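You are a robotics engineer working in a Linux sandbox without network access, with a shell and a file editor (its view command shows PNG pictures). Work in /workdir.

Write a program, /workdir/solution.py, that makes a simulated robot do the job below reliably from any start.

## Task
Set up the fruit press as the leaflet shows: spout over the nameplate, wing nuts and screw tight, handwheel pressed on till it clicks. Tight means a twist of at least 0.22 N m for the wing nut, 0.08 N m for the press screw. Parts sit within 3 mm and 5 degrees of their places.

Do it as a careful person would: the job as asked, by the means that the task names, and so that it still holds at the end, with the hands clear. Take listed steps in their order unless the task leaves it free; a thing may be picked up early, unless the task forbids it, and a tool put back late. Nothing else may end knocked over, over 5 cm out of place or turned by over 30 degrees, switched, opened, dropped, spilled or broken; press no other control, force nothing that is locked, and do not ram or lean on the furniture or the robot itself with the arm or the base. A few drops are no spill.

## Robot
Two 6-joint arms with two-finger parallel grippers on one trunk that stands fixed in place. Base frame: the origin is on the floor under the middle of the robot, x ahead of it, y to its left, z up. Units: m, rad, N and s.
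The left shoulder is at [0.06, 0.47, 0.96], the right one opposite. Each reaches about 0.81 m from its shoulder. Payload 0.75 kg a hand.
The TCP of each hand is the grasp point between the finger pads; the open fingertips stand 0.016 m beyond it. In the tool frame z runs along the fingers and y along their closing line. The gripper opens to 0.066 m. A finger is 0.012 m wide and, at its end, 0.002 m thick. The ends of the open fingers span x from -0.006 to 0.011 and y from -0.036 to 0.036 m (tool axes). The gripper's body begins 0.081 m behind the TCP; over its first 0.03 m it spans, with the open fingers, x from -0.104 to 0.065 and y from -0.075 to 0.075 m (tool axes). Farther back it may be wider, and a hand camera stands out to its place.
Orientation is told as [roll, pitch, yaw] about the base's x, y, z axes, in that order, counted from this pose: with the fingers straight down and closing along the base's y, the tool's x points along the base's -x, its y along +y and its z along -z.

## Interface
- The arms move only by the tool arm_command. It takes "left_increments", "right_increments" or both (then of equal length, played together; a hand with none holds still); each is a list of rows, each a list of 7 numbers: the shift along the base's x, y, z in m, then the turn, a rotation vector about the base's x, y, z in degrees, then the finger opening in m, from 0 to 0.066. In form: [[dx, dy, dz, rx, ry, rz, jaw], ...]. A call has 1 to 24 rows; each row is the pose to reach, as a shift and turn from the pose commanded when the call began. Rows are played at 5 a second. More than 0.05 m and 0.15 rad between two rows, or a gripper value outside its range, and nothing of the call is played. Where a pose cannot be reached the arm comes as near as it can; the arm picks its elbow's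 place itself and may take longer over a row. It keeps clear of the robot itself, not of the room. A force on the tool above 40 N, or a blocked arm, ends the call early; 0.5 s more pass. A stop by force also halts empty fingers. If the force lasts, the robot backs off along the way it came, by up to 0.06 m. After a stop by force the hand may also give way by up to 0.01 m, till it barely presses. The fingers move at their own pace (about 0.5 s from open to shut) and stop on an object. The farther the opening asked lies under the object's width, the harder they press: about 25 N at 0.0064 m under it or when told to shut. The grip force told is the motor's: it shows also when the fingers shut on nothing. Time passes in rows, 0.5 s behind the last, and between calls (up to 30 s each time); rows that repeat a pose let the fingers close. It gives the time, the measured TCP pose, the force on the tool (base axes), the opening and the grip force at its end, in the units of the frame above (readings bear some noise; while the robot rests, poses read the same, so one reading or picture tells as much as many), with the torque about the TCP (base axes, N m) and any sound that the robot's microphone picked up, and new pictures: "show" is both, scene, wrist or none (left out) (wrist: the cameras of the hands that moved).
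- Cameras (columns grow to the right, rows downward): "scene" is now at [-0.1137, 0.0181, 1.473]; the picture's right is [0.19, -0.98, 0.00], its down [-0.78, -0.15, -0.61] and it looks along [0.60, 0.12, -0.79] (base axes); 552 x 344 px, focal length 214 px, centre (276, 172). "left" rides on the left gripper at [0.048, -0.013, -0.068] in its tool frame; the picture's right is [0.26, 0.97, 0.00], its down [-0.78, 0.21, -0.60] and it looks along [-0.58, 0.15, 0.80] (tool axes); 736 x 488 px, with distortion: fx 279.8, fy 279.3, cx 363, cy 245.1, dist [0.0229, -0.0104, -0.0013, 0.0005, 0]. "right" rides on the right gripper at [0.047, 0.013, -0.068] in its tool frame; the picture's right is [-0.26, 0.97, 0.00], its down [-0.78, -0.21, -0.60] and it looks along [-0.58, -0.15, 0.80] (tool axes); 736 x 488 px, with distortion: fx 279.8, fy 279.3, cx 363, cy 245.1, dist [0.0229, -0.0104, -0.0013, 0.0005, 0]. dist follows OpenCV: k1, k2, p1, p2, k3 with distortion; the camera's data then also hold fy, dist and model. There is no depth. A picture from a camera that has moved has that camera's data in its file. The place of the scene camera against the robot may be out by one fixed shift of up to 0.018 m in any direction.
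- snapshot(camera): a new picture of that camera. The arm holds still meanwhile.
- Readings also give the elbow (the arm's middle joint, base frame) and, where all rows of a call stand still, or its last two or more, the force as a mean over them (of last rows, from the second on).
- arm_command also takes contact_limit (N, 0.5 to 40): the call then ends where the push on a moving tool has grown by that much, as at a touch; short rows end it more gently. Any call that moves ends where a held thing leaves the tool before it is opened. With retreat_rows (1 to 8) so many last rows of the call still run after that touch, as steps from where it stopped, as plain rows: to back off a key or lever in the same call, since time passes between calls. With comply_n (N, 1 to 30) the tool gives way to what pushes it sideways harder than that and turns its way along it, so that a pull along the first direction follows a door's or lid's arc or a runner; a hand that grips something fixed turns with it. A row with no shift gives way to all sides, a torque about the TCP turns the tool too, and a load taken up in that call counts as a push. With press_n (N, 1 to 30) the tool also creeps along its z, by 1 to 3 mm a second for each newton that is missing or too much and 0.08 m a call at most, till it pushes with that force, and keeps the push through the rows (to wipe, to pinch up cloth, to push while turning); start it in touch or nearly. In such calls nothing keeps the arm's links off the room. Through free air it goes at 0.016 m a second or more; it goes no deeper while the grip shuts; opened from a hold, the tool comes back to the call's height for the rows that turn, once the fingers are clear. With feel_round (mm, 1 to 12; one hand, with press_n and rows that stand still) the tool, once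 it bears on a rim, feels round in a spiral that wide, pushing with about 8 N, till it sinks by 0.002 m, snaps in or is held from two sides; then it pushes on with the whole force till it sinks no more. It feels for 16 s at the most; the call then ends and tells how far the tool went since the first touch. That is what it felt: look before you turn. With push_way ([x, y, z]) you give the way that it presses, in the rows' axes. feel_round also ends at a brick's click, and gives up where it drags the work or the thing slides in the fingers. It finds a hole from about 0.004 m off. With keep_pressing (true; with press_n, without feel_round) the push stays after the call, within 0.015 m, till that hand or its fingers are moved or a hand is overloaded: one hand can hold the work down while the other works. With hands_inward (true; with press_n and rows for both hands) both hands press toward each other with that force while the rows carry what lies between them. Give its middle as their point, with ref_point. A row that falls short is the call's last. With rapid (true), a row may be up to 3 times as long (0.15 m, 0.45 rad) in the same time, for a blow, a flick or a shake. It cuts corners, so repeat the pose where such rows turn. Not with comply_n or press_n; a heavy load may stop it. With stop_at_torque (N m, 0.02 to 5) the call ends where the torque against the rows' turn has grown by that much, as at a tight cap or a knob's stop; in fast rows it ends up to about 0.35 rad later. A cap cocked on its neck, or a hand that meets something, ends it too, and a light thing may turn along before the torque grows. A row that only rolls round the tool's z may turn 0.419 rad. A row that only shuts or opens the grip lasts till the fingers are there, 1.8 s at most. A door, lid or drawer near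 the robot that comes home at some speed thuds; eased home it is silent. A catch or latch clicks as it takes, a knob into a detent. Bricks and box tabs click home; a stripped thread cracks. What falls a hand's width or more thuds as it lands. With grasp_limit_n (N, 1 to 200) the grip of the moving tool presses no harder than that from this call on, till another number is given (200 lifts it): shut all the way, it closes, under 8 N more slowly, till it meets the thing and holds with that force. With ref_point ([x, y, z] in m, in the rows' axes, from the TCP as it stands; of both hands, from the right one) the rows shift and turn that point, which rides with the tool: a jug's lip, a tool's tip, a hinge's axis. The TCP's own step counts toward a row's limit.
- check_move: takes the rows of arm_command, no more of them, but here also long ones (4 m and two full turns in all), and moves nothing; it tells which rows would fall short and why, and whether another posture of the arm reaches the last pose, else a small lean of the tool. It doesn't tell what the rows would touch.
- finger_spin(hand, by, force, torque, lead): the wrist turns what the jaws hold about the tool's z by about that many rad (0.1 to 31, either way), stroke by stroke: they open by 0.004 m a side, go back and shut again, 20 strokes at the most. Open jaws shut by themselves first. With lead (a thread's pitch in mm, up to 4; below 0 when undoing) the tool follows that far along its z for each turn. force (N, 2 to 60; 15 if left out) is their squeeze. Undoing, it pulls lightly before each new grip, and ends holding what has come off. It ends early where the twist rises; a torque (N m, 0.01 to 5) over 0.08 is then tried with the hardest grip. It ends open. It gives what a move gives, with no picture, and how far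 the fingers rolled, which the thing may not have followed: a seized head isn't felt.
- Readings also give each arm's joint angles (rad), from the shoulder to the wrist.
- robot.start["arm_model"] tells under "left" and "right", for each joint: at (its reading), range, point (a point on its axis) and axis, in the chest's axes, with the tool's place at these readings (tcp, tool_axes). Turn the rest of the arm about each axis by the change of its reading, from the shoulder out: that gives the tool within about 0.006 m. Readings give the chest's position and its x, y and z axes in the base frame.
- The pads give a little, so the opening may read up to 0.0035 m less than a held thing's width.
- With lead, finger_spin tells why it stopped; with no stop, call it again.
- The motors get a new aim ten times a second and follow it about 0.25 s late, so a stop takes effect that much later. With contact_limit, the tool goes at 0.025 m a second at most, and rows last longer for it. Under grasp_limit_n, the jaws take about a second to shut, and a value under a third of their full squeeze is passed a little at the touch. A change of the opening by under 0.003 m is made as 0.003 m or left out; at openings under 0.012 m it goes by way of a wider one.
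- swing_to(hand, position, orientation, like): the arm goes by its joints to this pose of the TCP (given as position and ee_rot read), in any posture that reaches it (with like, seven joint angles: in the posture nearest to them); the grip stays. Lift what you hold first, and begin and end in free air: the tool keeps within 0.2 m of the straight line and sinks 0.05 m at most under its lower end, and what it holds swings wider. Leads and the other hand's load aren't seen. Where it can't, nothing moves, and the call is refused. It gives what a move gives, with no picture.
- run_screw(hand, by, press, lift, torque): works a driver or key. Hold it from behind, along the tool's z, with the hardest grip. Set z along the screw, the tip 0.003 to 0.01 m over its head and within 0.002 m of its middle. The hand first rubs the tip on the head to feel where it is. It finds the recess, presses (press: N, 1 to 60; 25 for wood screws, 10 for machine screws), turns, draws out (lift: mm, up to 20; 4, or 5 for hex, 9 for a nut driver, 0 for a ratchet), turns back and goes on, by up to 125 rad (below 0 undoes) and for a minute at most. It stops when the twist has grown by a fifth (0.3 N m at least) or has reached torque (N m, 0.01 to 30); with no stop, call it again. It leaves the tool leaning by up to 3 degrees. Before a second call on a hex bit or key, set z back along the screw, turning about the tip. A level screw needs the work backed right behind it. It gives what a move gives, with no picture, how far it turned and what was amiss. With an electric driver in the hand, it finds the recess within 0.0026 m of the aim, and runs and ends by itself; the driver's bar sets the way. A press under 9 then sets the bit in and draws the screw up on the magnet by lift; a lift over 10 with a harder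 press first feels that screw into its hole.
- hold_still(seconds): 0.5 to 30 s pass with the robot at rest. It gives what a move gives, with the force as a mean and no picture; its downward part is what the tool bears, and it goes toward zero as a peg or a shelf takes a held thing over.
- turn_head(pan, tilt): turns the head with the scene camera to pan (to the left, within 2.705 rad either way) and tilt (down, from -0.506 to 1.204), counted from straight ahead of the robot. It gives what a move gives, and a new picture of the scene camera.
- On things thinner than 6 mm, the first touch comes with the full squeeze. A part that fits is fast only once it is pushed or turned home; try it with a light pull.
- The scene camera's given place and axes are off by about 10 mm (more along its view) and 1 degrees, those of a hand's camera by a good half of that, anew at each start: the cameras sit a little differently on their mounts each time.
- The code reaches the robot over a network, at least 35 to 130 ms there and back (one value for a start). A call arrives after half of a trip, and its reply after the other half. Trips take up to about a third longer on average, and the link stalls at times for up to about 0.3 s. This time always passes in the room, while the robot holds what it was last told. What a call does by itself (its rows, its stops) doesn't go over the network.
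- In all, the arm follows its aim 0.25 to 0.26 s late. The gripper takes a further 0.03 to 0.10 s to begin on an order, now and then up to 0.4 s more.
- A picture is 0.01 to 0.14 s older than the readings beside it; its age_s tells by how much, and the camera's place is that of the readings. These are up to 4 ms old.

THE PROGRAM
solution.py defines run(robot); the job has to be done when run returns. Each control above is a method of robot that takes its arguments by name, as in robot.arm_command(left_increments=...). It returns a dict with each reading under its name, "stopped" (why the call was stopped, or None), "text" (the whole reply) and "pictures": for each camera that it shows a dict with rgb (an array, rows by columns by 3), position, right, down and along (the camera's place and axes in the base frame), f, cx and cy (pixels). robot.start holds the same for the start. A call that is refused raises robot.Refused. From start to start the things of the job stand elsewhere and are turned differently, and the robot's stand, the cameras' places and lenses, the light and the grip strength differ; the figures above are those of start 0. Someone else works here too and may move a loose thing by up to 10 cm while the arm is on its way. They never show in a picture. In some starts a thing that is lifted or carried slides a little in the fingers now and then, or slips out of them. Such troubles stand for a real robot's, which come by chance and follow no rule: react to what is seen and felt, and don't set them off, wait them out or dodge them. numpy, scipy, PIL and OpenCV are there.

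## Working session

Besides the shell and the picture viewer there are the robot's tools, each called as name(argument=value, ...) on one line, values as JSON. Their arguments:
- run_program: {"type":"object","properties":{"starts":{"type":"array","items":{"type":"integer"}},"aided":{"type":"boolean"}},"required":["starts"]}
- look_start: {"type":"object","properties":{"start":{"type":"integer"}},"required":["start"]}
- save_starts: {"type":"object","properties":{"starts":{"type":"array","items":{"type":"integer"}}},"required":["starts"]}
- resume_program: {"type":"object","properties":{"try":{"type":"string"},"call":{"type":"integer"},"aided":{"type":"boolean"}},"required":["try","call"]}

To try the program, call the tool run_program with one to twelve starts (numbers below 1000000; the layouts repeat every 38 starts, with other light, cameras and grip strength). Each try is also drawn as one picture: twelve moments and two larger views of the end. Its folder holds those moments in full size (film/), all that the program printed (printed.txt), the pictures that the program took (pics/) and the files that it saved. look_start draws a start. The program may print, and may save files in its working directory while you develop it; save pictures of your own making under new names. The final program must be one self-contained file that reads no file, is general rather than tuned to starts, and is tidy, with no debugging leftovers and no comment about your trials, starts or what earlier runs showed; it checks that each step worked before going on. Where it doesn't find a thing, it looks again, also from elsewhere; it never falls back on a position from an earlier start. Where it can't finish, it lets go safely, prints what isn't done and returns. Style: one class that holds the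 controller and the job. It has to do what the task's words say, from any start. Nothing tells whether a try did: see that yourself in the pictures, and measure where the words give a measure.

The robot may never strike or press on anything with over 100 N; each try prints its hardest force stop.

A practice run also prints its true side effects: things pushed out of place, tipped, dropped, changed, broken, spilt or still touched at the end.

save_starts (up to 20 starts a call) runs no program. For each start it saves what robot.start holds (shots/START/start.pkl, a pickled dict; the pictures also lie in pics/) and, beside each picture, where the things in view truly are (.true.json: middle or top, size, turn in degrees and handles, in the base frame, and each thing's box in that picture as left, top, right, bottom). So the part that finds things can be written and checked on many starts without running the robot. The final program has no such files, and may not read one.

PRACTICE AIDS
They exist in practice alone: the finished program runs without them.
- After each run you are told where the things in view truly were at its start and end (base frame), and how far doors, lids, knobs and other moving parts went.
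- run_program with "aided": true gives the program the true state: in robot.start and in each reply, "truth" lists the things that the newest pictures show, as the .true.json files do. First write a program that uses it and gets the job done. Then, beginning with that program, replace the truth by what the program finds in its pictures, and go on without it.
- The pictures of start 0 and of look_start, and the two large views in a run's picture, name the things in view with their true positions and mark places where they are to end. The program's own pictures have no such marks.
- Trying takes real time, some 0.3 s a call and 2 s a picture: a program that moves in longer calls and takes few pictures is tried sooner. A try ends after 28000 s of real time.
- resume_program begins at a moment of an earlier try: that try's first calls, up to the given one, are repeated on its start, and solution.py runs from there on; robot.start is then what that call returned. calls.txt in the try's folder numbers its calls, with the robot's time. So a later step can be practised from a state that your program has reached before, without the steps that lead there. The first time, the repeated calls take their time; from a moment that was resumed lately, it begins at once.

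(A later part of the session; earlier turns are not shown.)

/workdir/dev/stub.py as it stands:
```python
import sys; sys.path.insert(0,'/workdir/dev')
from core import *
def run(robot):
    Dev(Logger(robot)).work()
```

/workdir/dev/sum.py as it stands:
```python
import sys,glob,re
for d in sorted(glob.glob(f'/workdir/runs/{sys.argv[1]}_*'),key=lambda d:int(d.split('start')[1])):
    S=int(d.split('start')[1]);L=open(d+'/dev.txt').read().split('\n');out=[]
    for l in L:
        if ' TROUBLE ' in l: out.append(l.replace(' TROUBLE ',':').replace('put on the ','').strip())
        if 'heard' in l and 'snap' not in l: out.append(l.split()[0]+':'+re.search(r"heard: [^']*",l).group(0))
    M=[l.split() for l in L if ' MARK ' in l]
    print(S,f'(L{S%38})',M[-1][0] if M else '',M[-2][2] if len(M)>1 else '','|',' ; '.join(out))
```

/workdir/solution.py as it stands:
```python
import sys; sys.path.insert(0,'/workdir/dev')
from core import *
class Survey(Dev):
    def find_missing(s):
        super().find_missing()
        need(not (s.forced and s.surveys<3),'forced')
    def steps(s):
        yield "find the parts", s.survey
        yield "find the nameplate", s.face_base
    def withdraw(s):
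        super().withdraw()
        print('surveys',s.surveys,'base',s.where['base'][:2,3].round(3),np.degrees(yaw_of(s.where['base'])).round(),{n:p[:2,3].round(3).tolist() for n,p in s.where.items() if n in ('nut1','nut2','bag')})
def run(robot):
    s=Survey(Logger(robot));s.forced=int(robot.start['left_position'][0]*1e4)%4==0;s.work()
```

run_program(starts=[1023,347,348,349,350,351,352,353,354,355,356,357], aided=true)

```text
start 1023: the program ran to its end; ended at 90 s after 44 calls; force stops 0; side effects: none; picture: runs/049_start1023/film.png
truly, at the start (base frame, m): press base middle [0.508, 0.02, 0.833], turned -95.0 degrees; juice pan middle [0.584, 0.268, 0.752], turned 174.0 degrees; slatted basket middle [0.6, -0.239, 0.775], turned 174.0 degrees; apple pulp bag middle [0.526, -0.389, 0.77], turned -43.0 degrees; pressing plate middle [0.331, 0.412, 0.763], turned -179.0 degrees; thrust block middle [0.48, 0.487, 0.753], turned -103.0 degrees; press beam middle [0.35, 0.077, 0.752], turned -109.0 degrees; wing nut middle [0.405, 0.319, 0.75], turned -82.0 degrees; wing nut middle [0.417, -0.399, 0.75], turned 26.0 degrees; press screw middle [0.309, -0.362, 0.751], turned 172.0 degrees; handwheel middle [0.355, -0.196, 0.75], turned -166.0 degrees; screw holder middle [0.446, -0.275, 0.765], turned -90.0 degrees
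truly, at the end (base frame, m): press base middle [0.508, 0.02, 0.833], turned -95.0 degrees; juice pan middle [0.584, 0.268, 0.752], turned 174.0 degrees; slatted basket middle [0.6, -0.239, 0.775], turned 174.0 degrees; apple pulp bag middle [0.526, -0.389, 0.77], turned -43.0 degrees; pressing plate middle [0.331, 0.412, 0.763], turned -179.0 degrees; thrust block middle [0.48, 0.487, 0.753], turned -103.0 degrees; press beam middle [0.35, 0.077, 0.752], turned -109.0 degrees; wing nut middle [0.405, 0.319, 0.75], turned -82.0 degrees; wing nut middle [0.417, -0.399, 0.75], turned 26.0 degrees; press screw middle [0.309, -0.362, 0.751], turned 172.0 degrees; handwheel middle [0.355, -0.196, 0.75], turned -166.0 degrees; screw holder middle [0.446, -0.275, 0.765], turned -90.0 degrees
surveys 1 base [0.508 0.026] -94.0 {'nut1': [0.403, 0.324], 'bag': [0.528, -0.384], 'nut2': [0.418, -0.394]}
The fruit press is set up.

start 347: the program ran to its end; ended at 87 s after 42 calls; force stops 0; side effects: none; picture: runs/049_start347/film.png
truly, at the start (base frame, m): press base middle [0.505, 0.006, 0.833], turned -81.0 degrees; juice pan middle [0.503, 0.265, 0.752], turned -171.0 degrees; slatted basket middle [0.551, -0.459, 0.775], turned 118.0 degrees; apple pulp bag middle [0.245, -0.339, 0.77], turned -127.0 degrees; pressing plate middle [0.438, 0.467, 0.763], turned 75.0 degrees; thrust block middle [0.313, 0.291, 0.753], turned -109.0 degrees; press beam middle [0.298, 0.126, 0.752], turned 65.0 degrees; wing nut middle [0.361, -0.104, 0.75], turned 7.0 degrees; wing nut middle [0.343, -0.043, 0.75], turned -23.0 degrees; press screw middle [0.328, -0.476, 0.751], turned -132.0 degrees; handwheel middle [0.276, -0.169, 0.75], turned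 168.0 degrees; screw holder middle [0.396, -0.325, 0.765], turned -90.0 degrees
truly, at the end (base frame, m): press base middle [0.505, 0.006, 0.833], turned -81.0 degrees; juice pan middle [0.503, 0.265, 0.752], turned -171.0 degrees; slatted basket middle [0.551, -0.459, 0.775], turned 118.0 degrees; apple pulp bag middle [0.245, -0.339, 0.77], turned -127.0 degrees; pressing plate middle [0.438, 0.467, 0.763], turned 75.0 degrees; thrust block middle [0.313, 0.291, 0.753], turned -109.0 degrees; press beam middle [0.298, 0.126, 0.752], turned 65.0 degrees; wing nut middle [0.361, -0.104, 0.75], turned 7.0 degrees; wing nut middle [0.343, -0.043, 0.75], turned -23.0 degrees; press screw middle [0.328, -0.476, 0.751], turned -132.0 degrees; handwheel middle [0.276, -0.169, 0.75], turned 168.0 degrees; screw holder middle [0.396, -0.325, 0.765], turned -90.0 degrees
surveys 1 base [0.504 0.001] -81.0 {'nut1': [0.342, -0.047], 'nut2': [0.36, -0.108], 'bag': [0.242, -0.341]}
The fruit press is set up.

start 348: the program ran to its end; ended at 153 s after 80 calls; force stops 0; side effects: none; picture: runs/049_start348/film.png
truly, at the start (base frame, m): press base middle [0.527, -0.024, 0.833], turned -101.0 degrees; juice pan middle [0.61, 0.246, 0.752], turned -177.0 degrees; slatted basket middle [0.569, -0.249, 0.775], turned 90.0 degrees; apple pulp bag middle [0.606, -0.43, 0.77], turned -103.0 degrees; pressing plate middle [0.444, 0.298, 0.763], turned 81.0 degrees; thrust block middle [0.374, 0.19, 0.753], turned 15.0 degrees; press beam middle [0.32, -0.032, 0.752], turned -76.0 degrees; wing nut middle [0.395, 0.115, 0.75], turned 94.0 degrees; wing nut middle [0.369, -0.303, 0.75], turned 106.0 degrees; press screw middle [0.501, -0.374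, 0.751], turned -111.0 degrees; handwheel middle [0.313, -0.377, 0.75], turned 167.0 degrees; screw holder middle [0.446, -0.325, 0.765], turned -90.0 degrees
truly, at the end (base frame, m): press base middle [0.527, -0.024, 0.833], turned -101.0 degrees; juice pan middle [0.61, 0.246, 0.752], turned -177.0 degrees; slatted basket middle [0.569, -0.249, 0.775], turned 90.0 degrees; apple pulp bag middle [0.606, -0.43, 0.77], turned -103.0 degrees; pressing plate middle [0.444, 0.298, 0.763], turned 81.0 degrees; thrust block middle [0.374, 0.19, 0.753], turned 15.0 degrees; press beam middle [0.32, -0.032, 0.752], turned -76.0 degrees; wing nut middle [0.395, 0.115, 0.75], turned 94.0 degrees; wing nut middle [0.369, -0.303, 0.75], turned 106.0 degrees; press screw middle [0.501, -0.374, 0.751], turned -111.0 degrees; handwheel middle [0.313, -0.377, 0.75], turned 167.0 degrees; screw holder middle [0.446, -0.325, 0.765], turned -90.0 degrees
find the parts: forced
find the parts: forced
surveys 3 base [ 0.528 -0.018] -100.0 {'nut1': [0.373, -0.299], 'bag': [0.611, -0.424], 'nut2': [0.395, 0.12]}
The fruit press is set up.

start 349: the program ran to its end; ended at 88 s after 43 calls; force stops 0; side effects: none; picture: runs/049_start349/film.png
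truly, at the start (base frame, m): press base middle [0.458, -0.091, 0.833], turned -35.0 degrees; juice pan middle [0.552, 0.161, 0.752], turned 8.0 degrees; slatted basket middle [0.553, -0.339, 0.775], turned 178.0 degrees; apple pulp bag middle [0.599, -0.511, 0.77], turned -54.0 degrees; pressing plate middle [0.376, 0.274, 0.763], turned 96.0 degrees; thrust block middle [0.334, 0.126, 0.753], turned 172.0 degrees; press beam middle [0.237, 0.05, 0.752], turned -92.0 degrees; wing nut middle [0.38, 0.358, 0.75], turned 15.0 degrees; wing nut middle [0.449, -0.301, 0.75], turned -54.0 degrees; press screw middle [0.394, -0.605, 0.751], turned -31.0 degrees; handwheel middle [0.289, -0.453, 0.75], turned 177.0 degrees; screw holder middle [0.396, -0.375, 0.765], turned -90.0 degrees; fruit press leaflet middle [0.751, -0.198, 0.873], turned -88.0 degrees
truly, at the end (base frame, m): press base middle [0.458, -0.091, 0.833], turned -35.0 degrees; juice pan middle [0.552, 0.161, 0.752], turned 8.0 degrees; slatted basket middle [0.553, -0.339, 0.775], turned 178.0 degrees; apple pulp bag middle [0.599, -0.511, 0.77], turned -54.0 degrees; pressing plate middle [0.376, 0.274, 0.763], turned 96.0 degrees; thrust block middle [0.334, 0.126, 0.753], turned 172.0 degrees; press beam middle [0.237, 0.05, 0.752], turned -92.0 degrees; wing nut middle [0.38, 0.358, 0.75], turned 15.0 degrees; wing nut middle [0.449, -0.301, 0.75], turned -54.0 degrees; press screw middle [0.394, -0.605, 0.751], turned -31.0 degrees; handwheel middle [0.289, -0.453, 0.75], turned 177.0 degrees; screw holder middle [0.396, -0.375, 0.765], turned -90.0 degrees
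surveys 1 base [ 0.463 -0.087] -35.0 {'nut1': [0.381, 0.361], 'nut2': [0.456, -0.297], 'bag': [0.608, -0.506]}
The fruit press is set up.

start 350: the program ran to its end; ended at 85 s after 42 calls; force stops 0; side effects: none; picture: runs/049_start350/film.png
truly, at the start (base frame, m): press base middle [0.461, -0.066, 0.833], turned 73.0 degrees; juice pan middle [0.476, 0.267, 0.752], turned -38.0 degrees; slatted basket middle [0.523, -0.295, 0.775], turned 83.0 degrees; apple pulp bag middle [0.542, -0.502, 0.77], turned -175.0 degrees; pressing plate middle [0.317, 0.458, 0.763], turned 115.0 degrees; thrust block middle [0.235, 0.274, 0.753], turned 81.0 degrees; press beam middle [0.246, 0.073, 0.752], turned 123.0 degrees; wing nut middle [0.584, 0.117, 0.75], turned -38.0 degrees; wing nut middle [0.245, -0.198, 0.75], turned -82.0 degrees; press screw middle [0.223, -0.118, 0.751], turned -51.0 degrees; handwheel middle [0.332, -0.471, 0.75], turned -147.0 degrees; screw holder middle [0.346, -0.325, 0.765], turned -90.0 degrees; fruit press leaflet middle [0.733, 0.02, 0.873], turned -90.0 degrees; juice pitcher middle [0.752, -0.471, 0.815], turned -70.0 degrees
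truly, at the end (base frame, m): press base middle [0.461, -0.066, 0.833], turned 73.0 degrees; juice pan middle [0.476, 0.267, 0.752], turned -38.0 degrees; slatted basket middle [0.523, -0.295, 0.775], turned 83.0 degrees; apple pulp bag middle [0.542, -0.502, 0.77], turned -175.0 degrees; pressing plate middle [0.317, 0.458, 0.763], turned 115.0 degrees; thrust block middle [0.235, 0.274, 0.753], turned 81.0 degrees; press beam middle [0.246, 0.073, 0.752], turned 123.0 degrees; wing nut middle [0.584, 0.117, 0.75], turned -38.0 degrees; wing nut middle [0.245, -0.198, 0.75], turned -82.0 degrees; press screw middle [0.223, -0.118, 0.751], turned -51.0 degrees; handwheel middle [0.332, -0.471, 0.75], turned -147.0 degrees; screw holder middle [0.346, -0.325, 0.765], turned -90.0 degrees
surveys 1 base [ 0.457 -0.065] 74.0 {'nut1': [0.578, 0.119], 'nut2': [0.242, -0.199], 'bag': [0.542, -0.501]}
The fruit press is set up.

start 351: the program ran to its end; ended at 83 s after 42 calls; force stops 0; side effects: none; picture: runs/049_start351/film.png
truly, at the start (base frame, m): press base middle [0.435, -0.018, 0.833], turned 13.0 degrees; juice pan middle [0.505, 0.365, 0.752], turned -8.0 degrees; slatted basket middle [0.543, -0.238, 0.775], turned 3.0 degrees; apple pulp bag middle [0.334, -0.432, 0.77], turned -29.0 degrees; pressing plate middle [0.288, 0.393, 0.763], turned 45.0 degrees; thrust block middle [0.459, 0.21, 0.753], turned 118.0 degrees; press beam middle [0.222, -0.056, 0.752], turned -99.0 degrees; wing nut middle [0.369, 0.164, 0.75], turned 97.0 degrees; wing nut middle [0.44, -0.252, 0.75], turned -84.0 degrees; press screw middle [0.505, -0.391, 0.751], turned -155.0 degrees; handwheel middle [0.234, -0.43, 0.75], turned 174.0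 degrees; screw holder middle [0.346, -0.325, 0.765], turned -90.0 degrees; fruit press leaflet middle [0.74, 0.041, 0.873], turned -90.0 degrees
truly, at the end (base frame, m): press base middle [0.435, -0.018, 0.833], turned 13.0 degrees; juice pan middle [0.505, 0.365, 0.752], turned -8.0 degrees; slatted basket middle [0.543, -0.238, 0.775], turned 3.0 degrees; apple pulp bag middle [0.334, -0.432, 0.77], turned -29.0 degrees; pressing plate middle [0.288, 0.393, 0.763], turned 45.0 degrees; thrust block middle [0.459, 0.21, 0.753], turned 118.0 degrees; press beam middle [0.222, -0.056, 0.752], turned -99.0 degrees; wing nut middle [0.369, 0.164, 0.75], turned 97.0 degrees; wing nut middle [0.44, -0.252, 0.75], turned -84.0 degrees; press screw middle [0.505, -0.391, 0.751], turned -155.0 degrees; handwheel middle [0.234, -0.43, 0.75], turned 174.0 degrees; screw holder middle [0.346, -0.325, 0.765], turned -90.0 degrees
surveys 1 base [ 0.437 -0.013] 13.0 {'nut1': [0.37, 0.168], 'nut2': [0.444, -0.247], 'bag': [0.341, -0.428]}
The fruit press is set up.

start 352: the program ran to its end; ended at 181 s after 98 calls; force stops 0; side effects: none; picture: runs/049_start352/film.png
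truly, at the start (base frame, m): press base middle [0.6, 0.171, 0.833], turned -107.0 degrees; juice pan middle [0.619, 0.433, 0.752], turned -85.0 degrees; slatted basket middle [0.638, -0.076, 0.775], turned 79.0 degrees; apple pulp bag middle [0.405, -0.237, 0.77], turned -9.0 degrees; pressing plate middle [0.462, 0.443, 0.763], turned -80.0 degrees; thrust block middle [0.365, 0.397, 0.753], turned 101.0 degrees; press beam middle [0.386, 0.161, 0.752], turned -92.0 degrees; wing nut middle [0.497, 0.59, 0.75], turned 36.0 degrees; wing nut middle [0.402, -0.327, 0.75], turned 10.0 degrees; press screw middle [0.445, -0.049, 0.751], turned -171.0 degrees; handwheel middle [0.693, -0.209, 0.75], turned 72.0 degrees; screw holder middle [0.496, -0.175, 0.765], turned -90.0 degrees
truly, at the end (base frame, m): press base middle [0.6, 0.171, 0.833], turned -107.0 degrees; juice pan middle [0.619, 0.433, 0.752], turned -85.0 degrees; slatted basket middle [0.638, -0.076, 0.775], turned 79.0 degrees; apple pulp bag middle [0.405, -0.237, 0.77], turned -9.0 degrees; pressing plate middle [0.462, 0.443, 0.763], turned -80.0 degrees; thrust block middle [0.365, 0.397, 0.753], turned 101.0 degrees; press beam middle [0.386, 0.161, 0.752], turned -92.0 degrees; wing nut middle [0.402, -0.327, 0.75], turned 10.0 degrees; press screw middle [0.445, -0.049, 0.751], turned -171.0 degrees; handwheel middle [0.693, -0.209, 0.75], turned 72.0 degrees
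find the parts: forced
find the parts: forced
surveys 3 base [0.599 0.171] -106.0 {'nut1': [0.493, 0.588], 'bag': [0.406, -0.238], 'nut2': [0.403, -0.328]}
The fruit press is set up.

start 353: the program ran to its end; ended at 79 s after 42 calls; force stops 0; side effects: none; picture: runs/049_start353/film.png
truly, at the start (base frame, m): press base middle [0.434, -0.075, 0.833], turned 13.0 degrees; juice pan middle [0.502, 0.197, 0.752], turned 176.0 degrees; slatted basket middle [0.479, -0.322, 0.775], turned 6.0 degrees; apple pulp bag middle [0.518, -0.438, 0.77], turned 4.0 degrees; pressing plate middle [0.34, 0.486, 0.763], turned -127.0 degrees; thrust block middle [0.278, 0.171, 0.753], turned -168.0 degrees; press beam middle [0.234, -0.064, 0.752], turned 100.0 degrees; wing nut middle [0.265, 0.11, 0.75], turned 178.0 degrees; wing nut middle [0.273, -0.216, 0.75], turned -158.0 degrees; press screw middle [0.254, -0.39, 0.751], turned 57.0 degrees; handwheel middle [0.272, -0.291, 0.75], turned 101.0 degrees; screw holder middle [0.346, -0.275, 0.765], turned -90.0 degrees; fruit press leaflet middle [0.7, -0.011, 0.873], turned -88.0 degrees; juice pitcher middle [0.752, -0.422, 0.815], turned -70.0 degrees
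truly, at the end (base frame, m): press base middle [0.434, -0.075, 0.833], turned 13.0 degrees; juice pan middle [0.502, 0.197, 0.752], turned 176.0 degrees; slatted basket middle [0.479, -0.322, 0.775], turned 6.0 degrees; apple pulp bag middle [0.518, -0.438, 0.77], turned 4.0 degrees; pressing plate middle [0.34, 0.486, 0.763], turned -127.0 degrees; thrust block middle [0.278, 0.171, 0.753], turned -168.0 degrees; press beam middle [0.234, -0.064, 0.752], turned 100.0 degrees; wing nut middle [0.265, 0.11, 0.75], turned 178.0 degrees; wing nut middle [0.273, -0.216, 0.75], turned -158.0 degrees; press screw middle [0.254, -0.39, 0.751], turned 57.0 degrees; handwheel middle [0.272, -0.291, 0.75], turned 101.0 degrees; screw holder middle [0.346, -0.275, 0.765], turned -90.0 degrees
surveys 1 base [ 0.441 -0.074] 13.0 {'nut1': [0.281, -0.216], 'nut2': [0.272, 0.11], 'bag': [0.527, -0.437]}
The fruit press is set up.

start 354: the program ran to its end; ended at 172 s after 86 calls; force stops 0; side effects: none; picture: runs/049_start354/film.png
truly, at the start (base frame, m): press base middle [0.522, 0.006, 0.833], turned -91.0 degrees; juice pan middle [0.568, 0.414, 0.752], turned 41.0 degrees; slatted basket middle [0.694, -0.235, 0.775], turned -50.0 degrees; apple pulp bag middle [0.565, -0.418, 0.77], turned -12.0 degrees; pressing plate middle [0.366, 0.413, 0.763], turned -95.0 degrees; thrust block middle [0.383, 0.214, 0.753], turned 167.0 degrees; press beam middle [0.337, -0.029, 0.752], turned -70.0 degrees; wing nut middle [0.656, 0.143, 0.75], turned -120.0 degrees; wing nut middle [0.487, -0.213, 0.75], turned 158.0 degrees; press screw middle [0.46, -0.346, 0.751], turned 45.0 degrees; handwheel middle [0.344, -0.408, 0.75], turned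 -37.0 degrees; screw holder middle [0.446, -0.275, 0.765], turned -90.0 degrees
truly, at the end (base frame, m): press base middle [0.522, 0.006, 0.833], turned -91.0 degrees; juice pan middle [0.568, 0.414, 0.752], turned 41.0 degrees; slatted basket middle [0.694, -0.235, 0.775], turned -50.0 degrees; apple pulp bag middle [0.565, -0.418, 0.77], turned -12.0 degrees; pressing plate middle [0.366, 0.413, 0.763], turned -95.0 degrees; thrust block middle [0.383, 0.214, 0.753], turned 167.0 degrees; press beam middle [0.337, -0.029, 0.752], turned -70.0 degrees; wing nut middle [0.487, -0.213, 0.75], turned 158.0 degrees; press screw middle [0.46, -0.346, 0.751], turned 45.0 degrees; handwheel middle [0.344, -0.408, 0.75], turned -37.0 degrees; screw holder middle [0.446, -0.275, 0.765], turned -90.0 degrees
find the parts: forced
find the parts: forced
surveys 3 base [0.521 0.001] -92.0 {'nut1': [0.655, 0.138], 'bag': [0.564, -0.423], 'nut2': [0.486, -0.217]}
The fruit press is set up.

start 355: the program ran to its end; ended at 87 s after 44 calls; force stops 0; side effects: none; picture: runs/049_start355/film.png
truly, at the start (base frame, m): press base middle [0.499, -0.028, 0.833], turned -86.0 degrees; juice pan middle [0.528, 0.244, 0.752], turned -106.0 degrees; slatted basket middle [0.538, -0.287, 0.775], turned 83.0 degrees; apple pulp bag middle [0.459, -0.436, 0.77], turned 21.0 degrees; pressing plate middle [0.443, 0.45, 0.763], turned -86.0 degrees; thrust block middle [0.277, 0.163, 0.753], turned 86.0 degrees; press beam middle [0.258, -0.159, 0.752], turned -88.0 degrees; wing nut middle [0.37, 0.097, 0.75], turned 21.0 degrees; wing nut middle [0.268, -0.328, 0.75], turned -99.0 degrees; press screw middle [0.35, -0.149, 0.751], turned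 -14.0 degrees; handwheel middle [0.608, -0.429, 0.75], turned -166.0 degrees; screw holder middle [0.396, -0.325, 0.765], turned -90.0 degrees; fruit press leaflet middle [0.736, -0.107, 0.873], turned -91.0 degrees
truly, at the end (base frame, m): press base middle [0.499, -0.028, 0.833], turned -86.0 degrees; juice pan middle [0.528, 0.244, 0.752], turned -106.0 degrees; slatted basket middle [0.538, -0.287, 0.775], turned 83.0 degrees; apple pulp bag middle [0.459, -0.436, 0.77], turned 21.0 degrees; pressing plate middle [0.443, 0.45, 0.763], turned -86.0 degrees; thrust block middle [0.277, 0.163, 0.753], turned 86.0 degrees; press beam middle [0.258, -0.159, 0.752], turned -88.0 degrees; wing nut middle [0.37, 0.097, 0.75], turned 21.0 degrees; wing nut middle [0.268, -0.328, 0.75], turned -99.0 degrees; press screw middle [0.35, -0.149, 0.751], turned -14.0 degrees; handwheel middle [0.608, -0.429, 0.75], turned -166.0 degrees; screw holder middle [0.396, -0.325, 0.765], turned -90.0 degrees
surveys 1 base [ 0.496 -0.03 ] -87.0 {'nut1': [0.368, 0.095], 'bag': [0.454, -0.437], 'nut2': [0.264, -0.328]}
The fruit press is set up.

start 356: the program ran to its end; ended at 89 s after 44 calls; force stops 0; side effects: none; picture: runs/049_start356/film.png
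truly, at the start (base frame, m): press base middle [0.494, -0.04, 0.833], turned -83.0 degrees; juice pan middle [0.516, 0.209, 0.752], turned -97.0 degrees; slatted basket middle [0.659, -0.373, 0.775], turned -81.0 degrees; apple pulp bag middle [0.403, -0.501, 0.77], turned 79.0 degrees; pressing plate middle [0.534, 0.438, 0.763], turned 124.0 degrees; thrust block middle [0.345, 0.41, 0.753], turned -11.0 degrees; press beam middle [0.317, -0.011, 0.752], turned -69.0 degrees; wing nut middle [0.38, 0.236, 0.75], turned 73.0 degrees; wing nut middle [0.352, -0.188, 0.75], turned 99.0 degrees; press screw middle [0.621, -0.22, 0.751], turned -175.0 degrees; handwheel middle [0.51, -0.467, 0.75], turned -41.0 degrees; screw holder middle [0.446, -0.325, 0.765], turned -90.0 degrees
truly, at the end (base frame, m): press base middle [0.494, -0.04, 0.833], turned -83.0 degrees; juice pan middle [0.516, 0.209, 0.752], turned -97.0 degrees; slatted basket middle [0.659, -0.373, 0.775], turned -81.0 degrees; apple pulp bag middle [0.403, -0.501, 0.77], turned 79.0 degrees; pressing plate middle [0.534, 0.438, 0.763], turned 124.0 degrees; thrust block middle [0.345, 0.41, 0.753], turned -11.0 degrees; press beam middle [0.317, -0.011, 0.752], turned -69.0 degrees; wing nut middle [0.38, 0.236, 0.75], turned 73.0 degrees; wing nut middle [0.352, -0.188, 0.75], turned 99.0 degrees; press screw middle [0.621, -0.22, 0.751], turned -175.0 degrees; handwheel middle [0.51, -0.467, 0.75], turned -41.0 degrees; screw holder middle [0.446, -0.325, 0.765], turned -90.0 degrees
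surveys 1 base [ 0.49  -0.037] -83.0 {'nut1': [0.376, 0.239], 'nut2': [0.348, -0.185], 'bag': [0.401, -0.498]}
The fruit press is set up.

start 357: the program ran to its end; ended at 151 s after 81 calls; force stops 0; side effects: none; picture: runs/049_start357/film.png
truly, at the start (base frame, m): press base middle [0.58, -0.104, 0.833], turned -90.0 degrees; juice pan middle [0.633, 0.193, 0.752], turned -89.0 degrees; slatted basket middle [0.611, -0.341, 0.775], turned -142.0 degrees; apple pulp bag middle [0.608, -0.535, 0.77], turned 101.0 degrees; pressing plate middle [0.513, 0.378, 0.763], turned 8.0 degrees; thrust block middle [0.473, 0.091, 0.753], turned -21.0 degrees; press beam middle [0.407, -0.162, 0.752], turned -87.0 degrees; wing nut middle [0.439, -0.001, 0.75], turned 35.0 degrees; wing nut middle [0.45, -0.608, 0.75], turned -117.0 degrees; press screw middle [0.414, -0.367, 0.751], turned -74.0 degrees; handwheel middle [0.462, -0.484, 0.75], turned -50.0 degrees; screw holder middle [0.496, -0.375, 0.765], turned -90.0 degrees
truly, at the end (base frame, m): press base middle [0.58, -0.104, 0.833], turned -90.0 degrees; juice pan middle [0.633, 0.193, 0.752], turned -89.0 degrees; slatted basket middle [0.611, -0.341, 0.775], turned -142.0 degrees; apple pulp bag middle [0.608, -0.535, 0.77], turned 101.0 degrees; pressing plate middle [0.513, 0.378, 0.763], turned 8.0 degrees; thrust block middle [0.473, 0.091, 0.753], turned -21.0 degrees; press beam middle [0.407, -0.162, 0.752], turned -87.0 degrees; wing nut middle [0.439, -0.001, 0.75], turned 35.0 degrees; wing nut middle [0.45, -0.608, 0.75], turned -117.0 degrees; press screw middle [0.414, -0.367, 0.751], turned -74.0 degrees; handwheel middle [0.462, -0.484, 0.75],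 turned -50.0 degrees; screw holder middle [0.496, -0.375, 0.765], turned -90.0 degrees
find the parts: forced
find the parts: forced
surveys 3 base [ 0.579 -0.104] -90.0 {'nut1': [0.438, -0.001], 'bag': [0.608, -0.536], 'nut2': [0.449, -0.609]}
The fruit press is set up.
```

```bash
cd /workdir; cp dev/stub.py solution.py; rm -rf data/src050; cp -r src data/src050
```

```text
(no output)
```

run_program(starts=[1012,1018,1021,1022,1023,385,386,387,388,389,390,391], aided=true)

```text
start 1012: the program ran to its end; ended at 2091 s after 1222 calls; force stops 1, the hardest at 46 N; side effects: none; picture: runs/050_start1012/film.png
truly, at the start (base frame, m): press base middle [0.594, -0.063, 0.833], turned 174.0 degrees; juice pan middle [0.518, 0.184, 0.752], turned 85.0 degrees; slatted basket middle [0.653, -0.243, 0.775], turned -88.0 degrees; apple pulp bag middle [0.602, -0.37, 0.77], turned 6.0 degrees; pressing plate middle [0.512, 0.363, 0.763], turned 70.0 degrees; thrust block middle [0.384, 0.379, 0.753], turned 112.0 degrees; press beam middle [0.388, -0.046, 0.752], turned -71.0 degrees; wing nut middle [0.351, 0.184, 0.75], turned 110.0 degrees; wing nut middle [0.553, -0.513, 0.75], turned -60.0 degrees; press screw middle [0.444, -0.488, 0.751], turned 128.0 degrees; handwheel middle [0.387, -0.316, 0.75], turned -132.0 degrees; screw holder middle [0.496, -0.275, 0.765], turned -90.0 degrees
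truly, at the end (base frame, m): press base middle [0.36, -0.037, 0.833], turned 91.0 degrees; juice pan middle [0.366, -0.05, 0.782], turned 32.0 degrees; slatted basket middle [0.36, -0.038, 0.809], turned -84.0 degrees; pressing plate middle [0.361, -0.037, 0.839], turned 12.0 degrees; thrust block middle [0.362, -0.037, 0.865], turned 126.0 degrees; press beam middle [0.361, -0.036, 0.902], turned -89.0 degrees; wing nut middle [0.358, 0.063, 0.916], turned -72.0 degrees; wing nut middle [0.363, -0.137, 0.916], turned 17.0 degrees; press screw middle [0.361, -0.036, 0.913], turned -133.0 degrees; handwheel middle [0.361, -0.036, 0.944], turned -108.0 degrees; screw holder middle [0.496, -0.275, 0.765], turned -90.0 degrees
put on the pan: the pan does not go into its place
put on the pan: the pan does not go into its place
put on the pan: the pan does not go into its place
put on the pan: the arm was stopped on its way
put on the block: the block does not sit in its place
The fruit press is set up.

start 1018: the program ran to its end; ended at 1436 s after 936 calls; force stops 0; side effects: none; picture: runs/050_start1018/film.png
truly, at the start (base frame, m): press base middle [0.553, 0.021, 0.833], turned -88.0 degrees; juice pan middle [0.592, 0.275, 0.752], turned -91.0 degrees; slatted basket middle [0.556, -0.245, 0.775], turned -177.0 degrees; apple pulp bag middle [0.603, -0.374, 0.77], turned -109.0 degrees; pressing plate middle [0.546, 0.445, 0.763], turned 122.0 degrees; thrust block middle [0.414, 0.303, 0.753], turned -46.0 degrees; press beam middle [0.363, 0.025, 0.752], turned 68.0 degrees; wing nut middle [0.319, 0.2, 0.75], turned 100.0 degrees; wing nut middle [0.317, -0.307, 0.75], turned -135.0 degrees; press screw middle [0.635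, -0.152, 0.751], turned 90.0 degrees; handwheel middle [0.348, -0.409, 0.75], turned -29.0 degrees; screw holder middle [0.446, -0.275, 0.765], turned -90.0 degrees
truly, at the end (base frame, m): press base middle [0.386, -0.047, 0.833], turned -78.0 degrees; juice pan middle [0.372, -0.05, 0.782], turned -77.0 degrees; slatted basket middle [0.386, -0.048, 0.809], turned -112.0 degrees; apple pulp bag middle [0.386, -0.048, 0.804], turned -80.0 degrees; pressing plate middle [0.387, -0.047, 0.839], turned 114.0 degrees; thrust block middle [0.387, -0.047, 0.865], turned -111.0 degrees; press beam middle [0.387, -0.048, 0.902], turned -78.0 degrees; wing nut middle [0.364, 0.051, 0.916], turned 121.0 degrees; wing nut middle [0.408, -0.145, 0.916], turned 158.0 degrees; press screw middle [0.387, -0.048, 0.913], turned -121.0 degrees; handwheel middle [0.387, -0.048, 0.944], turned 15.0 degrees; screw holder middle [0.446, -0.275, 0.765], turned -90.0 degrees
The fruit press is set up.

start 1021: the program ran to its end; ended at 1427 s after 918 calls; force stops 0; side effects: none; picture: runs/050_start1021/film.png
truly, at the start (base frame, m): press base middle [0.501, -0.027, 0.833], turned 81.0 degrees; juice pan middle [0.507, 0.261, 0.752], turned 171.0 degrees; slatted basket middle [0.644, -0.374, 0.775], turned 123.0 degrees; apple pulp bag middle [0.655, -0.509, 0.77], turned 173.0 degrees; pressing plate middle [0.483, 0.431, 0.763], turned -32.0 degrees; thrust block middle [0.368, 0.299, 0.753], turned -66.0 degrees; press beam middle [0.319, -0.042, 0.752], turned -94.0 degrees; wing nut middle [0.347, 0.218, 0.75], turned -32.0 degrees; wing nut middle [0.559, -0.229, 0.75], turned 81.0 degrees; press screw middle [0.358, -0.462, 0.751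], turned -171.0 degrees; handwheel middle [0.325, -0.321, 0.75], turned 154.0 degrees; screw holder middle [0.446, -0.325, 0.765], turned -90.0 degrees; fruit press leaflet middle [0.736, 0.028, 0.873], turned -92.0 degrees
truly, at the end (base frame, m): press base middle [0.389, -0.056, 0.833], turned 93.0 degrees; juice pan middle [0.404, -0.054, 0.782], turned 92.0 degrees; slatted basket middle [0.389, -0.056, 0.809], turned -143.0 degrees; apple pulp bag middle [0.388, -0.057, 0.804], turned -136.0 degrees; pressing plate middle [0.388, -0.055, 0.839], turned 125.0 degrees; thrust block middle [0.388, -0.056, 0.865], turned -139.0 degrees; press beam middle [0.389, -0.056, 0.902], turned -87.0 degrees; wing nut middle [0.384, 0.044, 0.916], turned -70.0 degrees; wing nut middle [0.393, -0.156, 0.916], turned 34.0 degrees; press screw middle [0.389, -0.056, 0.913], turned -61.0 degrees; handwheel middle [0.389, -0.056, 0.944], turned 170.0 degrees; screw holder middle [0.446, -0.325, 0.765], turned -90.0 degrees
The fruit press is set up.

start 1022: the program ran to its end; ended at 1645 s after 1052 calls; force stops 0; side effects: none; picture: runs/050_start1022/film.png
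truly, at the start (base frame, m): press base middle [0.48, 0.065, 0.833], turned -83.0 degrees; juice pan middle [0.518, 0.337, 0.752], turned -98.0 degrees; slatted basket middle [0.625, -0.308, 0.775], turned 2.0 degrees; apple pulp bag middle [0.355, -0.187, 0.77], turned 159.0 degrees; pressing plate middle [0.526, 0.498, 0.763], turned -104.0 degrees; thrust block middle [0.321, 0.34, 0.753], turned 144.0 degrees; press beam middle [0.328, 0.142, 0.752], turned -87.0 degrees; wing nut middle [0.352, 0.424, 0.75], turned 161.0 degrees; wing nut middle [0.611, -0.116, 0.75], turned 11.0 degrees; press screw middle [0.322, -0.053, 0.751], turned -103.0 degrees; handwheel middle [0.505, -0.335, 0.75], turned -51.0 degrees; screw holder middle [0.446, -0.225, 0.765], turned -90.0 degrees
truly, at the end (base frame, m): press base middle [0.366, 0.027, 0.833], turned -95.0 degrees; juice pan middle [0.352, 0.028, 0.782], turned -91.0 degrees; slatted basket middle [0.366, 0.028, 0.809], turned 57.0 degrees; pressing plate middle [0.366, 0.027, 0.839], turned -157.0 degrees; thrust block middle [0.366, 0.028, 0.865], turned 124.0 degrees; press beam middle [0.367, 0.026, 0.902], turned -95.0 degrees; wing nut middle [0.375, 0.127, 0.916], turned 116.0 degrees; wing nut middle [0.358, -0.072, 0.916], turned 127.0 degrees; press screw middle [0.367, 0.026, 0.913], turned -81.0 degrees; handwheel middle [0.367, 0.026, 0.944], turned 20.0 degrees; screw holder middle [0.446, -0.225, 0.765], turned -90.0 degrees
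put on the bag: the hand was stopped
put on the bag: the bag does not sit in its place
put on the bag: the bag does not sit in its place
put on the beam: the arm was stopped on its way
The fruit press is set up.

start 1023: the program ran to its end; ended at 1474 s after 941 calls; force stops 0; side effects: none; picture: runs/050_start1023/film.png
truly, at the start (base frame, m): press base middle [0.508, 0.02, 0.833], turned -95.0 degrees; juice pan middle [0.584, 0.268, 0.752], turned 174.0 degrees; slatted basket middle [0.6, -0.239, 0.775], turned 174.0 degrees; apple pulp bag middle [0.526, -0.389, 0.77], turned -43.0 degrees; pressing plate middle [0.331, 0.412, 0.763], turned -179.0 degrees; thrust block middle [0.48, 0.487, 0.753], turned -103.0 degrees; press beam middle [0.35, 0.077, 0.752], turned -109.0 degrees; wing nut middle [0.405, 0.319, 0.75], turned -82.0 degrees; wing nut middle [0.417, -0.399, 0.75], turned 26.0 degrees; press screw middle [0.309, -0.362, 0.751], turned 172.0 degrees; handwheel middle [0.355, -0.196, 0.75], turned -166.0 degrees; screw holder middle [0.446, -0.275, 0.765], turned -90.0 degrees
truly, at the end (base frame, m): press base middle [0.358, 0.023, 0.833], turned -91.0 degrees; juice pan middle [0.342, 0.023, 0.782], turned -90.0 degrees; slatted basket middle [0.358, 0.023, 0.809], turned -126.0 degrees; pressing plate middle [0.359, 0.022, 0.839], turned 130.0 degrees; thrust block middle [0.358, 0.022, 0.865], turned -167.0 degrees; press beam middle [0.359, 0.022, 0.902], turned -91.0 degrees; wing nut middle [0.359, 0.123, 0.916], turned -58.0 degrees; wing nut middle [0.357, -0.077, 0.916], turned 46.0 degrees; press screw middle [0.359, 0.022, 0.913], turned -47.0 degrees; handwheel middle [0.359, 0.022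, 0.944], turned -121.0 degrees; screw holder middle [0.446, -0.275, 0.765], turned -90.0 degrees
The fruit press is set up.

start 385: the program ran to its end; ended at 1545 s after 1006 calls; force stops 0; side effects: none; picture: runs/050_start385/film.png
truly, at the start (base frame, m): press base middle [0.505, 0.006, 0.833], turned -81.0 degrees; juice pan middle [0.503, 0.265, 0.752], turned -171.0 degrees; slatted basket middle [0.551, -0.459, 0.775], turned 118.0 degrees; apple pulp bag middle [0.245, -0.339, 0.77], turned -127.0 degrees; pressing plate middle [0.438, 0.467, 0.763], turned 75.0 degrees; thrust block middle [0.313, 0.291, 0.753], turned -109.0 degrees; press beam middle [0.298, 0.126, 0.752], turned 65.0 degrees; wing nut middle [0.361, -0.104, 0.75], turned 7.0 degrees; wing nut middle [0.343, -0.043, 0.75], turned -23.0 degrees; press screw middle [0.327, -0.476, 0.751], turned -132.0 degrees; handwheel middle [0.276, -0.169, 0.75], turned 168.0 degrees; screw holder middle [0.396, -0.325, 0.765], turned -90.0 degrees
truly, at the end (base frame, m): press base middle [0.411, -0.054, 0.833], turned -92.0 degrees; juice pan middle [0.396, -0.053, 0.782], turned -92.0 degrees; slatted basket middle [0.411, -0.054, 0.809], turned 175.0 degrees; apple pulp bag middle [0.411, -0.055, 0.804], turned -137.0 degrees; pressing plate middle [0.412, -0.053, 0.839], turned -140.0 degrees; thrust block middle [0.412, -0.054, 0.865], turned 66.0 degrees; press beam middle [0.411, -0.053, 0.902], turned 88.0 degrees; wing nut middle [0.408, -0.154, 0.916], turned 32.0 degrees; wing nut middle [0.414, 0.046, 0.916], turned 49.0 degrees; press screw middle [0.411, -0.053, 0.913], turned -49.0 degrees; handwheel middle [0.411, -0.053, 0.944], turned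 178.0 degrees; screw holder middle [0.396, -0.325, 0.765], turned -90.0 degrees
The fruit press is set up.

start 386: the program ran to its end; ended at 1504 s after 974 calls; force stops 0; side effects: none; picture: runs/050_start386/film.png
truly, at the start (base frame, m): press base middle [0.527, -0.024, 0.833], turned -101.0 degrees; juice pan middle [0.61, 0.247, 0.752], turned -177.0 degrees; slatted basket middle [0.569, -0.249, 0.775], turned 90.0 degrees; apple pulp bag middle [0.606, -0.43, 0.77], turned -103.0 degrees; pressing plate middle [0.444, 0.298, 0.763], turned 81.0 degrees; thrust block middle [0.374, 0.19, 0.753], turned 15.0 degrees; press beam middle [0.32, -0.032, 0.752], turned -76.0 degrees; wing nut middle [0.395, 0.115, 0.75], turned 94.0 degrees; wing nut middle [0.369, -0.303, 0.75], turned 106.0 degrees; press screw middle [0.501, -0.374, 0.751], turned -111.0 degrees; handwheel middle [0.313, -0.377, 0.75], turned 167.0 degrees; screw holder middle [0.446, -0.325, 0.765], turned -90.0 degrees
truly, at the end (base frame, m): press base middle [0.392, -0.068, 0.833], turned -79.0 degrees; juice pan middle [0.378, -0.072, 0.782], turned -79.0 degrees; slatted basket middle [0.392, -0.067, 0.809], turned 154.0 degrees; apple pulp bag middle [0.391, -0.068, 0.804], turned -63.0 degrees; pressing plate middle [0.392, -0.067, 0.839], turned -83.0 degrees; thrust block middle [0.392, -0.067, 0.865], turned -41.0 degrees; press beam middle [0.392, -0.067, 0.902], turned 101.0 degrees; wing nut middle [0.373, 0.03, 0.916], turned -150.0 degrees; wing nut middle [0.412, -0.166, 0.916], turned -137.0 degrees; press screw middle [0.392, -0.067, 0.913], turned 161.0 degrees; handwheel middle [0.392, -0.067, 0.944], turned -157.0 degrees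; screw holder middle [0.446, -0.325, 0.765], turned -90.0 degrees
put on the beam: the hand was stopped
put on the screw: the hand was stopped
The fruit press is set up.

start 387: the program ran to its end; ended at 1684 s after 1109 calls; force stops 0; side effects: none; picture: runs/050_start387/film.png
truly, at the start (base frame, m): press base middle [0.458, -0.091, 0.833], turned -35.0 degrees; juice pan middle [0.552, 0.161, 0.752], turned 8.0 degrees; slatted basket middle [0.553, -0.339, 0.775], turned 178.0 degrees; apple pulp bag middle [0.599, -0.511, 0.77], turned -54.0 degrees; pressing plate middle [0.376, 0.274, 0.763], turned 96.0 degrees; thrust block middle [0.334, 0.126, 0.753], turned 172.0 degrees; press beam middle [0.237, 0.05, 0.752], turned -92.0 degrees; wing nut middle [0.38, 0.358, 0.75], turned 15.0 degrees; wing nut middle [0.449, -0.301, 0.75], turned -54.0 degrees; press screw middle [0.394, -0.605, 0.751], turned -31.0 degrees; handwheel middle [0.289, -0.453, 0.75], turned 177.0 degrees; screw holder middle [0.396, -0.375, 0.765], turned -90.0 degrees
truly, at the end (base frame, m): press base middle [0.398, -0.043, 0.833], turned -76.0 degrees; juice pan middle [0.383, -0.048, 0.782], turned -76.0 degrees; slatted basket middle [0.397, -0.045, 0.809], turned -63.0 degrees; pressing plate middle [0.397, -0.044, 0.839], turned -58.0 degrees; thrust block middle [0.397, -0.044, 0.865], turned -112.0 degrees; press beam middle [0.399, -0.044, 0.902], turned 104.0 degrees; wing nut middle [0.373, 0.054, 0.916], turned -101.0 degrees; wing nut middle [0.423, -0.14, 0.916], turned 32.0 degrees; press screw middle [0.399, -0.044, 0.913], turned 132.0 degrees; handwheel middle [0.399, -0.044, 0.944], turned 84.0 degrees; screw holder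 middle [0.396, -0.375, 0.765], turned -90.0 degrees
put on the bag: the bag does not sit in its place
put on the bag: the bag does not sit in its place
put on the bag: the bag does not sit in its place
put on the bag: the bag does not sit in its place
The fruit press is set up.

start 388: the program ran to its end; ended at 1587 s after 965 calls; force stops 0; side effects: none; picture: runs/050_start388/film.png
truly, at the start (base frame, m): press base middle [0.461, -0.066, 0.833], turned 73.0 degrees; juice pan middle [0.476, 0.267, 0.752], turned -38.0 degrees; slatted basket middle [0.523, -0.296, 0.775], turned 83.0 degrees; apple pulp bag middle [0.541, -0.502, 0.77], turned -175.0 degrees; pressing plate middle [0.317, 0.457, 0.763], turned 115.0 degrees; thrust block middle [0.235, 0.274, 0.753], turned 81.0 degrees; press beam middle [0.246, 0.073, 0.752], turned 123.0 degrees; wing nut middle [0.584, 0.117, 0.75], turned -38.0 degrees; wing nut middle [0.245, -0.198, 0.75], turned -82.0 degrees; press screw middle [0.223, -0.118, 0.751], turned -51.0 degrees; handwheel middle [0.332, -0.471, 0.75], turned -147.0 degrees; screw holder middle [0.346, -0.325, 0.765], turned -90.0 degrees; fruit press leaflet middle [0.733, 0.02, 0.873], turned -90.0 degrees
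truly, at the end (base frame, m): press base middle [0.396, -0.044, 0.833], turned 99.0 degrees; juice pan middle [0.411, -0.042, 0.782], turned 99.0 degrees; slatted basket middle [0.397, -0.044, 0.809], turned 139.0 degrees; apple pulp bag middle [0.396, -0.043, 0.804], turned -123.0 degrees; pressing plate middle [0.397, -0.043, 0.839], turned -83.0 degrees; thrust block middle [0.397, -0.044, 0.865], turned -99.0 degrees; press beam middle [0.397, -0.045, 0.902], turned -81.0 degrees; wing nut middle [0.38, 0.054, 0.916], turned -130.0 degrees; wing nut middle [0.412, -0.143, 0.916], turned -153.0 degrees; press screw middle [0.397, -0.045, 0.913], turned 174.0 degrees; handwheel middle [0.397, -0.045, 0.944], turned 11.0 degrees; screw holder middle [0.346, -0.325, 0.765], turned -90.0 degrees
draw the base within reach: the arm was stopped on its way
draw the base within reach: the arm was stopped on its way
The fruit press is set up.

start 389: the program ran to its end; ended at 1588 s after 987 calls; force stops 0; side effects: none; picture: runs/050_start389/film.png
truly, at the start (base frame, m): press base middle [0.435, -0.018, 0.833], turned 13.0 degrees; juice pan middle [0.505, 0.365, 0.752], turned -8.0 degrees; slatted basket middle [0.543, -0.238, 0.775], turned 3.0 degrees; apple pulp bag middle [0.334, -0.432, 0.77], turned -29.0 degrees; pressing plate middle [0.288, 0.393, 0.763], turned 45.0 degrees; thrust block middle [0.459, 0.21, 0.753], turned 118.0 degrees; press beam middle [0.222, -0.056, 0.752], turned -99.0 degrees; wing nut middle [0.37, 0.164, 0.75], turned 97.0 degrees; wing nut middle [0.44, -0.252, 0.75], turned -84.0 degrees; press screw middle [0.505, -0.391, 0.751], turned -155.0 degrees; handwheel middle [0.234, -0.431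, 0.75], turned 174.0 degrees; screw holder middle [0.346, -0.325, 0.765], turned -90.0 degrees
truly, at the end (base frame, m): press base middle [0.363, -0.035, 0.833], turned 81.0 degrees; juice pan middle [0.378, -0.038, 0.782], turned 80.0 degrees; slatted basket middle [0.363, -0.035, 0.809], turned 40.0 degrees; pressing plate middle [0.363, -0.036, 0.839], turned -127.0 degrees; thrust block middle [0.363, -0.035, 0.865], turned 95.0 degrees; press beam middle [0.363, -0.036, 0.902], turned -99.0 degrees; wing nut middle [0.379, 0.064, 0.916], turned -67.0 degrees; wing nut middle [0.347, -0.134, 0.916], turned 36.0 degrees; press screw middle [0.363, -0.036, 0.913], turned -100.0 degrees; handwheel middle [0.363, -0.036, 0.944], turned 131.0 degrees; screw holder middle [0.346, -0.325, 0.765], turned -90.0 degrees
draw the base within reach: the hand was stopped
put on the screw: the arm was stopped on its way
The fruit press is set up.

start 390: the program ran to its end; ended at 1668 s after 1083 calls; force stops 0; side effects: none; picture: runs/050_start390/film.png
truly, at the start (base frame, m): press base middle [0.6, 0.171, 0.833], turned -107.0 degrees; juice pan middle [0.619, 0.433, 0.752], turned -85.0 degrees; slatted basket middle [0.638, -0.076, 0.775], turned 79.0 degrees; apple pulp bag middle [0.405, -0.237, 0.77], turned -9.0 degrees; pressing plate middle [0.462, 0.443, 0.763], turned -80.0 degrees; thrust block middle [0.365, 0.397, 0.753], turned 101.0 degrees; press beam middle [0.386, 0.161, 0.752], turned -92.0 degrees; wing nut middle [0.497, 0.59, 0.75], turned 36.0 degrees; wing nut middle [0.402, -0.327, 0.75], turned 10.0 degrees; press screw middle [0.445, -0.049, 0.751], turned -171.0 degrees; handwheel middle [0.693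, -0.209, 0.75], turned 72.0 degrees; screw holder middle [0.496, -0.175, 0.765], turned -90.0 degrees
truly, at the end (base frame, m): press base middle [0.374, 0.022, 0.833], turned -94.0 degrees; juice pan middle [0.358, 0.023, 0.782], turned -94.0 degrees; slatted basket middle [0.373, 0.022, 0.809], turned 72.0 degrees; pressing plate middle [0.373, 0.022, 0.839], turned -130.0 degrees; thrust block middle [0.373, 0.021, 0.865], turned 63.0 degrees; press beam middle [0.374, 0.021, 0.902], turned -94.0 degrees; wing nut middle [0.381, 0.121, 0.916], turned -62.0 degrees; wing nut middle [0.366, -0.078, 0.916], turned 42.0 degrees; press screw middle [0.374, 0.021, 0.913], turned 176.0 degrees; handwheel middle [0.374, 0.021, 0.944], turned 115.0 degrees
draw the base within reach: the arm was stopped on its way
put on the beam: the beam is not between the fingers
put on the beam: the arm was stopped on its way
The fruit press is set up.

start 391: the program ran to its end; ended at 1401 s after 916 calls; force stops 0; side effects: none; picture: runs/050_start391/film.png
truly, at the start (base frame, m): press base middle [0.434, -0.075, 0.833], turned 13.0 degrees; juice pan middle [0.502, 0.197, 0.752], turned 176.0 degrees; slatted basket middle [0.479, -0.322, 0.775], turned 6.0 degrees; apple pulp bag middle [0.518, -0.438, 0.77], turned 4.0 degrees; pressing plate middle [0.34, 0.486, 0.763], turned -127.0 degrees; thrust block middle [0.278, 0.171, 0.753], turned -168.0 degrees; press beam middle [0.234, -0.064, 0.752], turned 100.0 degrees; wing nut middle [0.265, 0.11, 0.75], turned 178.0 degrees; wing nut middle [0.273, -0.216, 0.75], turned -158.0 degrees; press screw middle [0.254, -0.39, 0.751], turned 57.0 degrees; handwheel middle [0.272,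 -0.291, 0.75], turned 101.0 degrees; screw holder middle [0.346, -0.275, 0.765], turned -90.0 degrees; fruit press leaflet middle [0.7, -0.011, 0.873], turned -88.0 degrees; juice pitcher middle [0.752, -0.422, 0.815], turned -70.0 degrees
truly, at the end (base frame, m): press base middle [0.365, -0.039, 0.833], turned 69.0 degrees; juice pan middle [0.379, -0.043, 0.782], turned 69.0 degrees; slatted basket middle [0.364, -0.039, 0.809], turned 27.0 degrees; pressing plate middle [0.365, -0.04, 0.839], turned 122.0 degrees; thrust block middle [0.364, -0.039, 0.865], turned -144.0 degrees; press beam middle [0.364, -0.039, 0.902], turned 69.0 degrees; wing nut middle [0.4, 0.054, 0.916], turned 100.0 degrees; wing nut middle [0.329, -0.133, 0.916], turned 169.0 degrees; handwheel middle [0.364, -0.039, 0.944], turned 110.0 degrees; screw holder middle [0.346, -0.275, 0.765], turned -90.0 degrees
The fruit press is set up.
```

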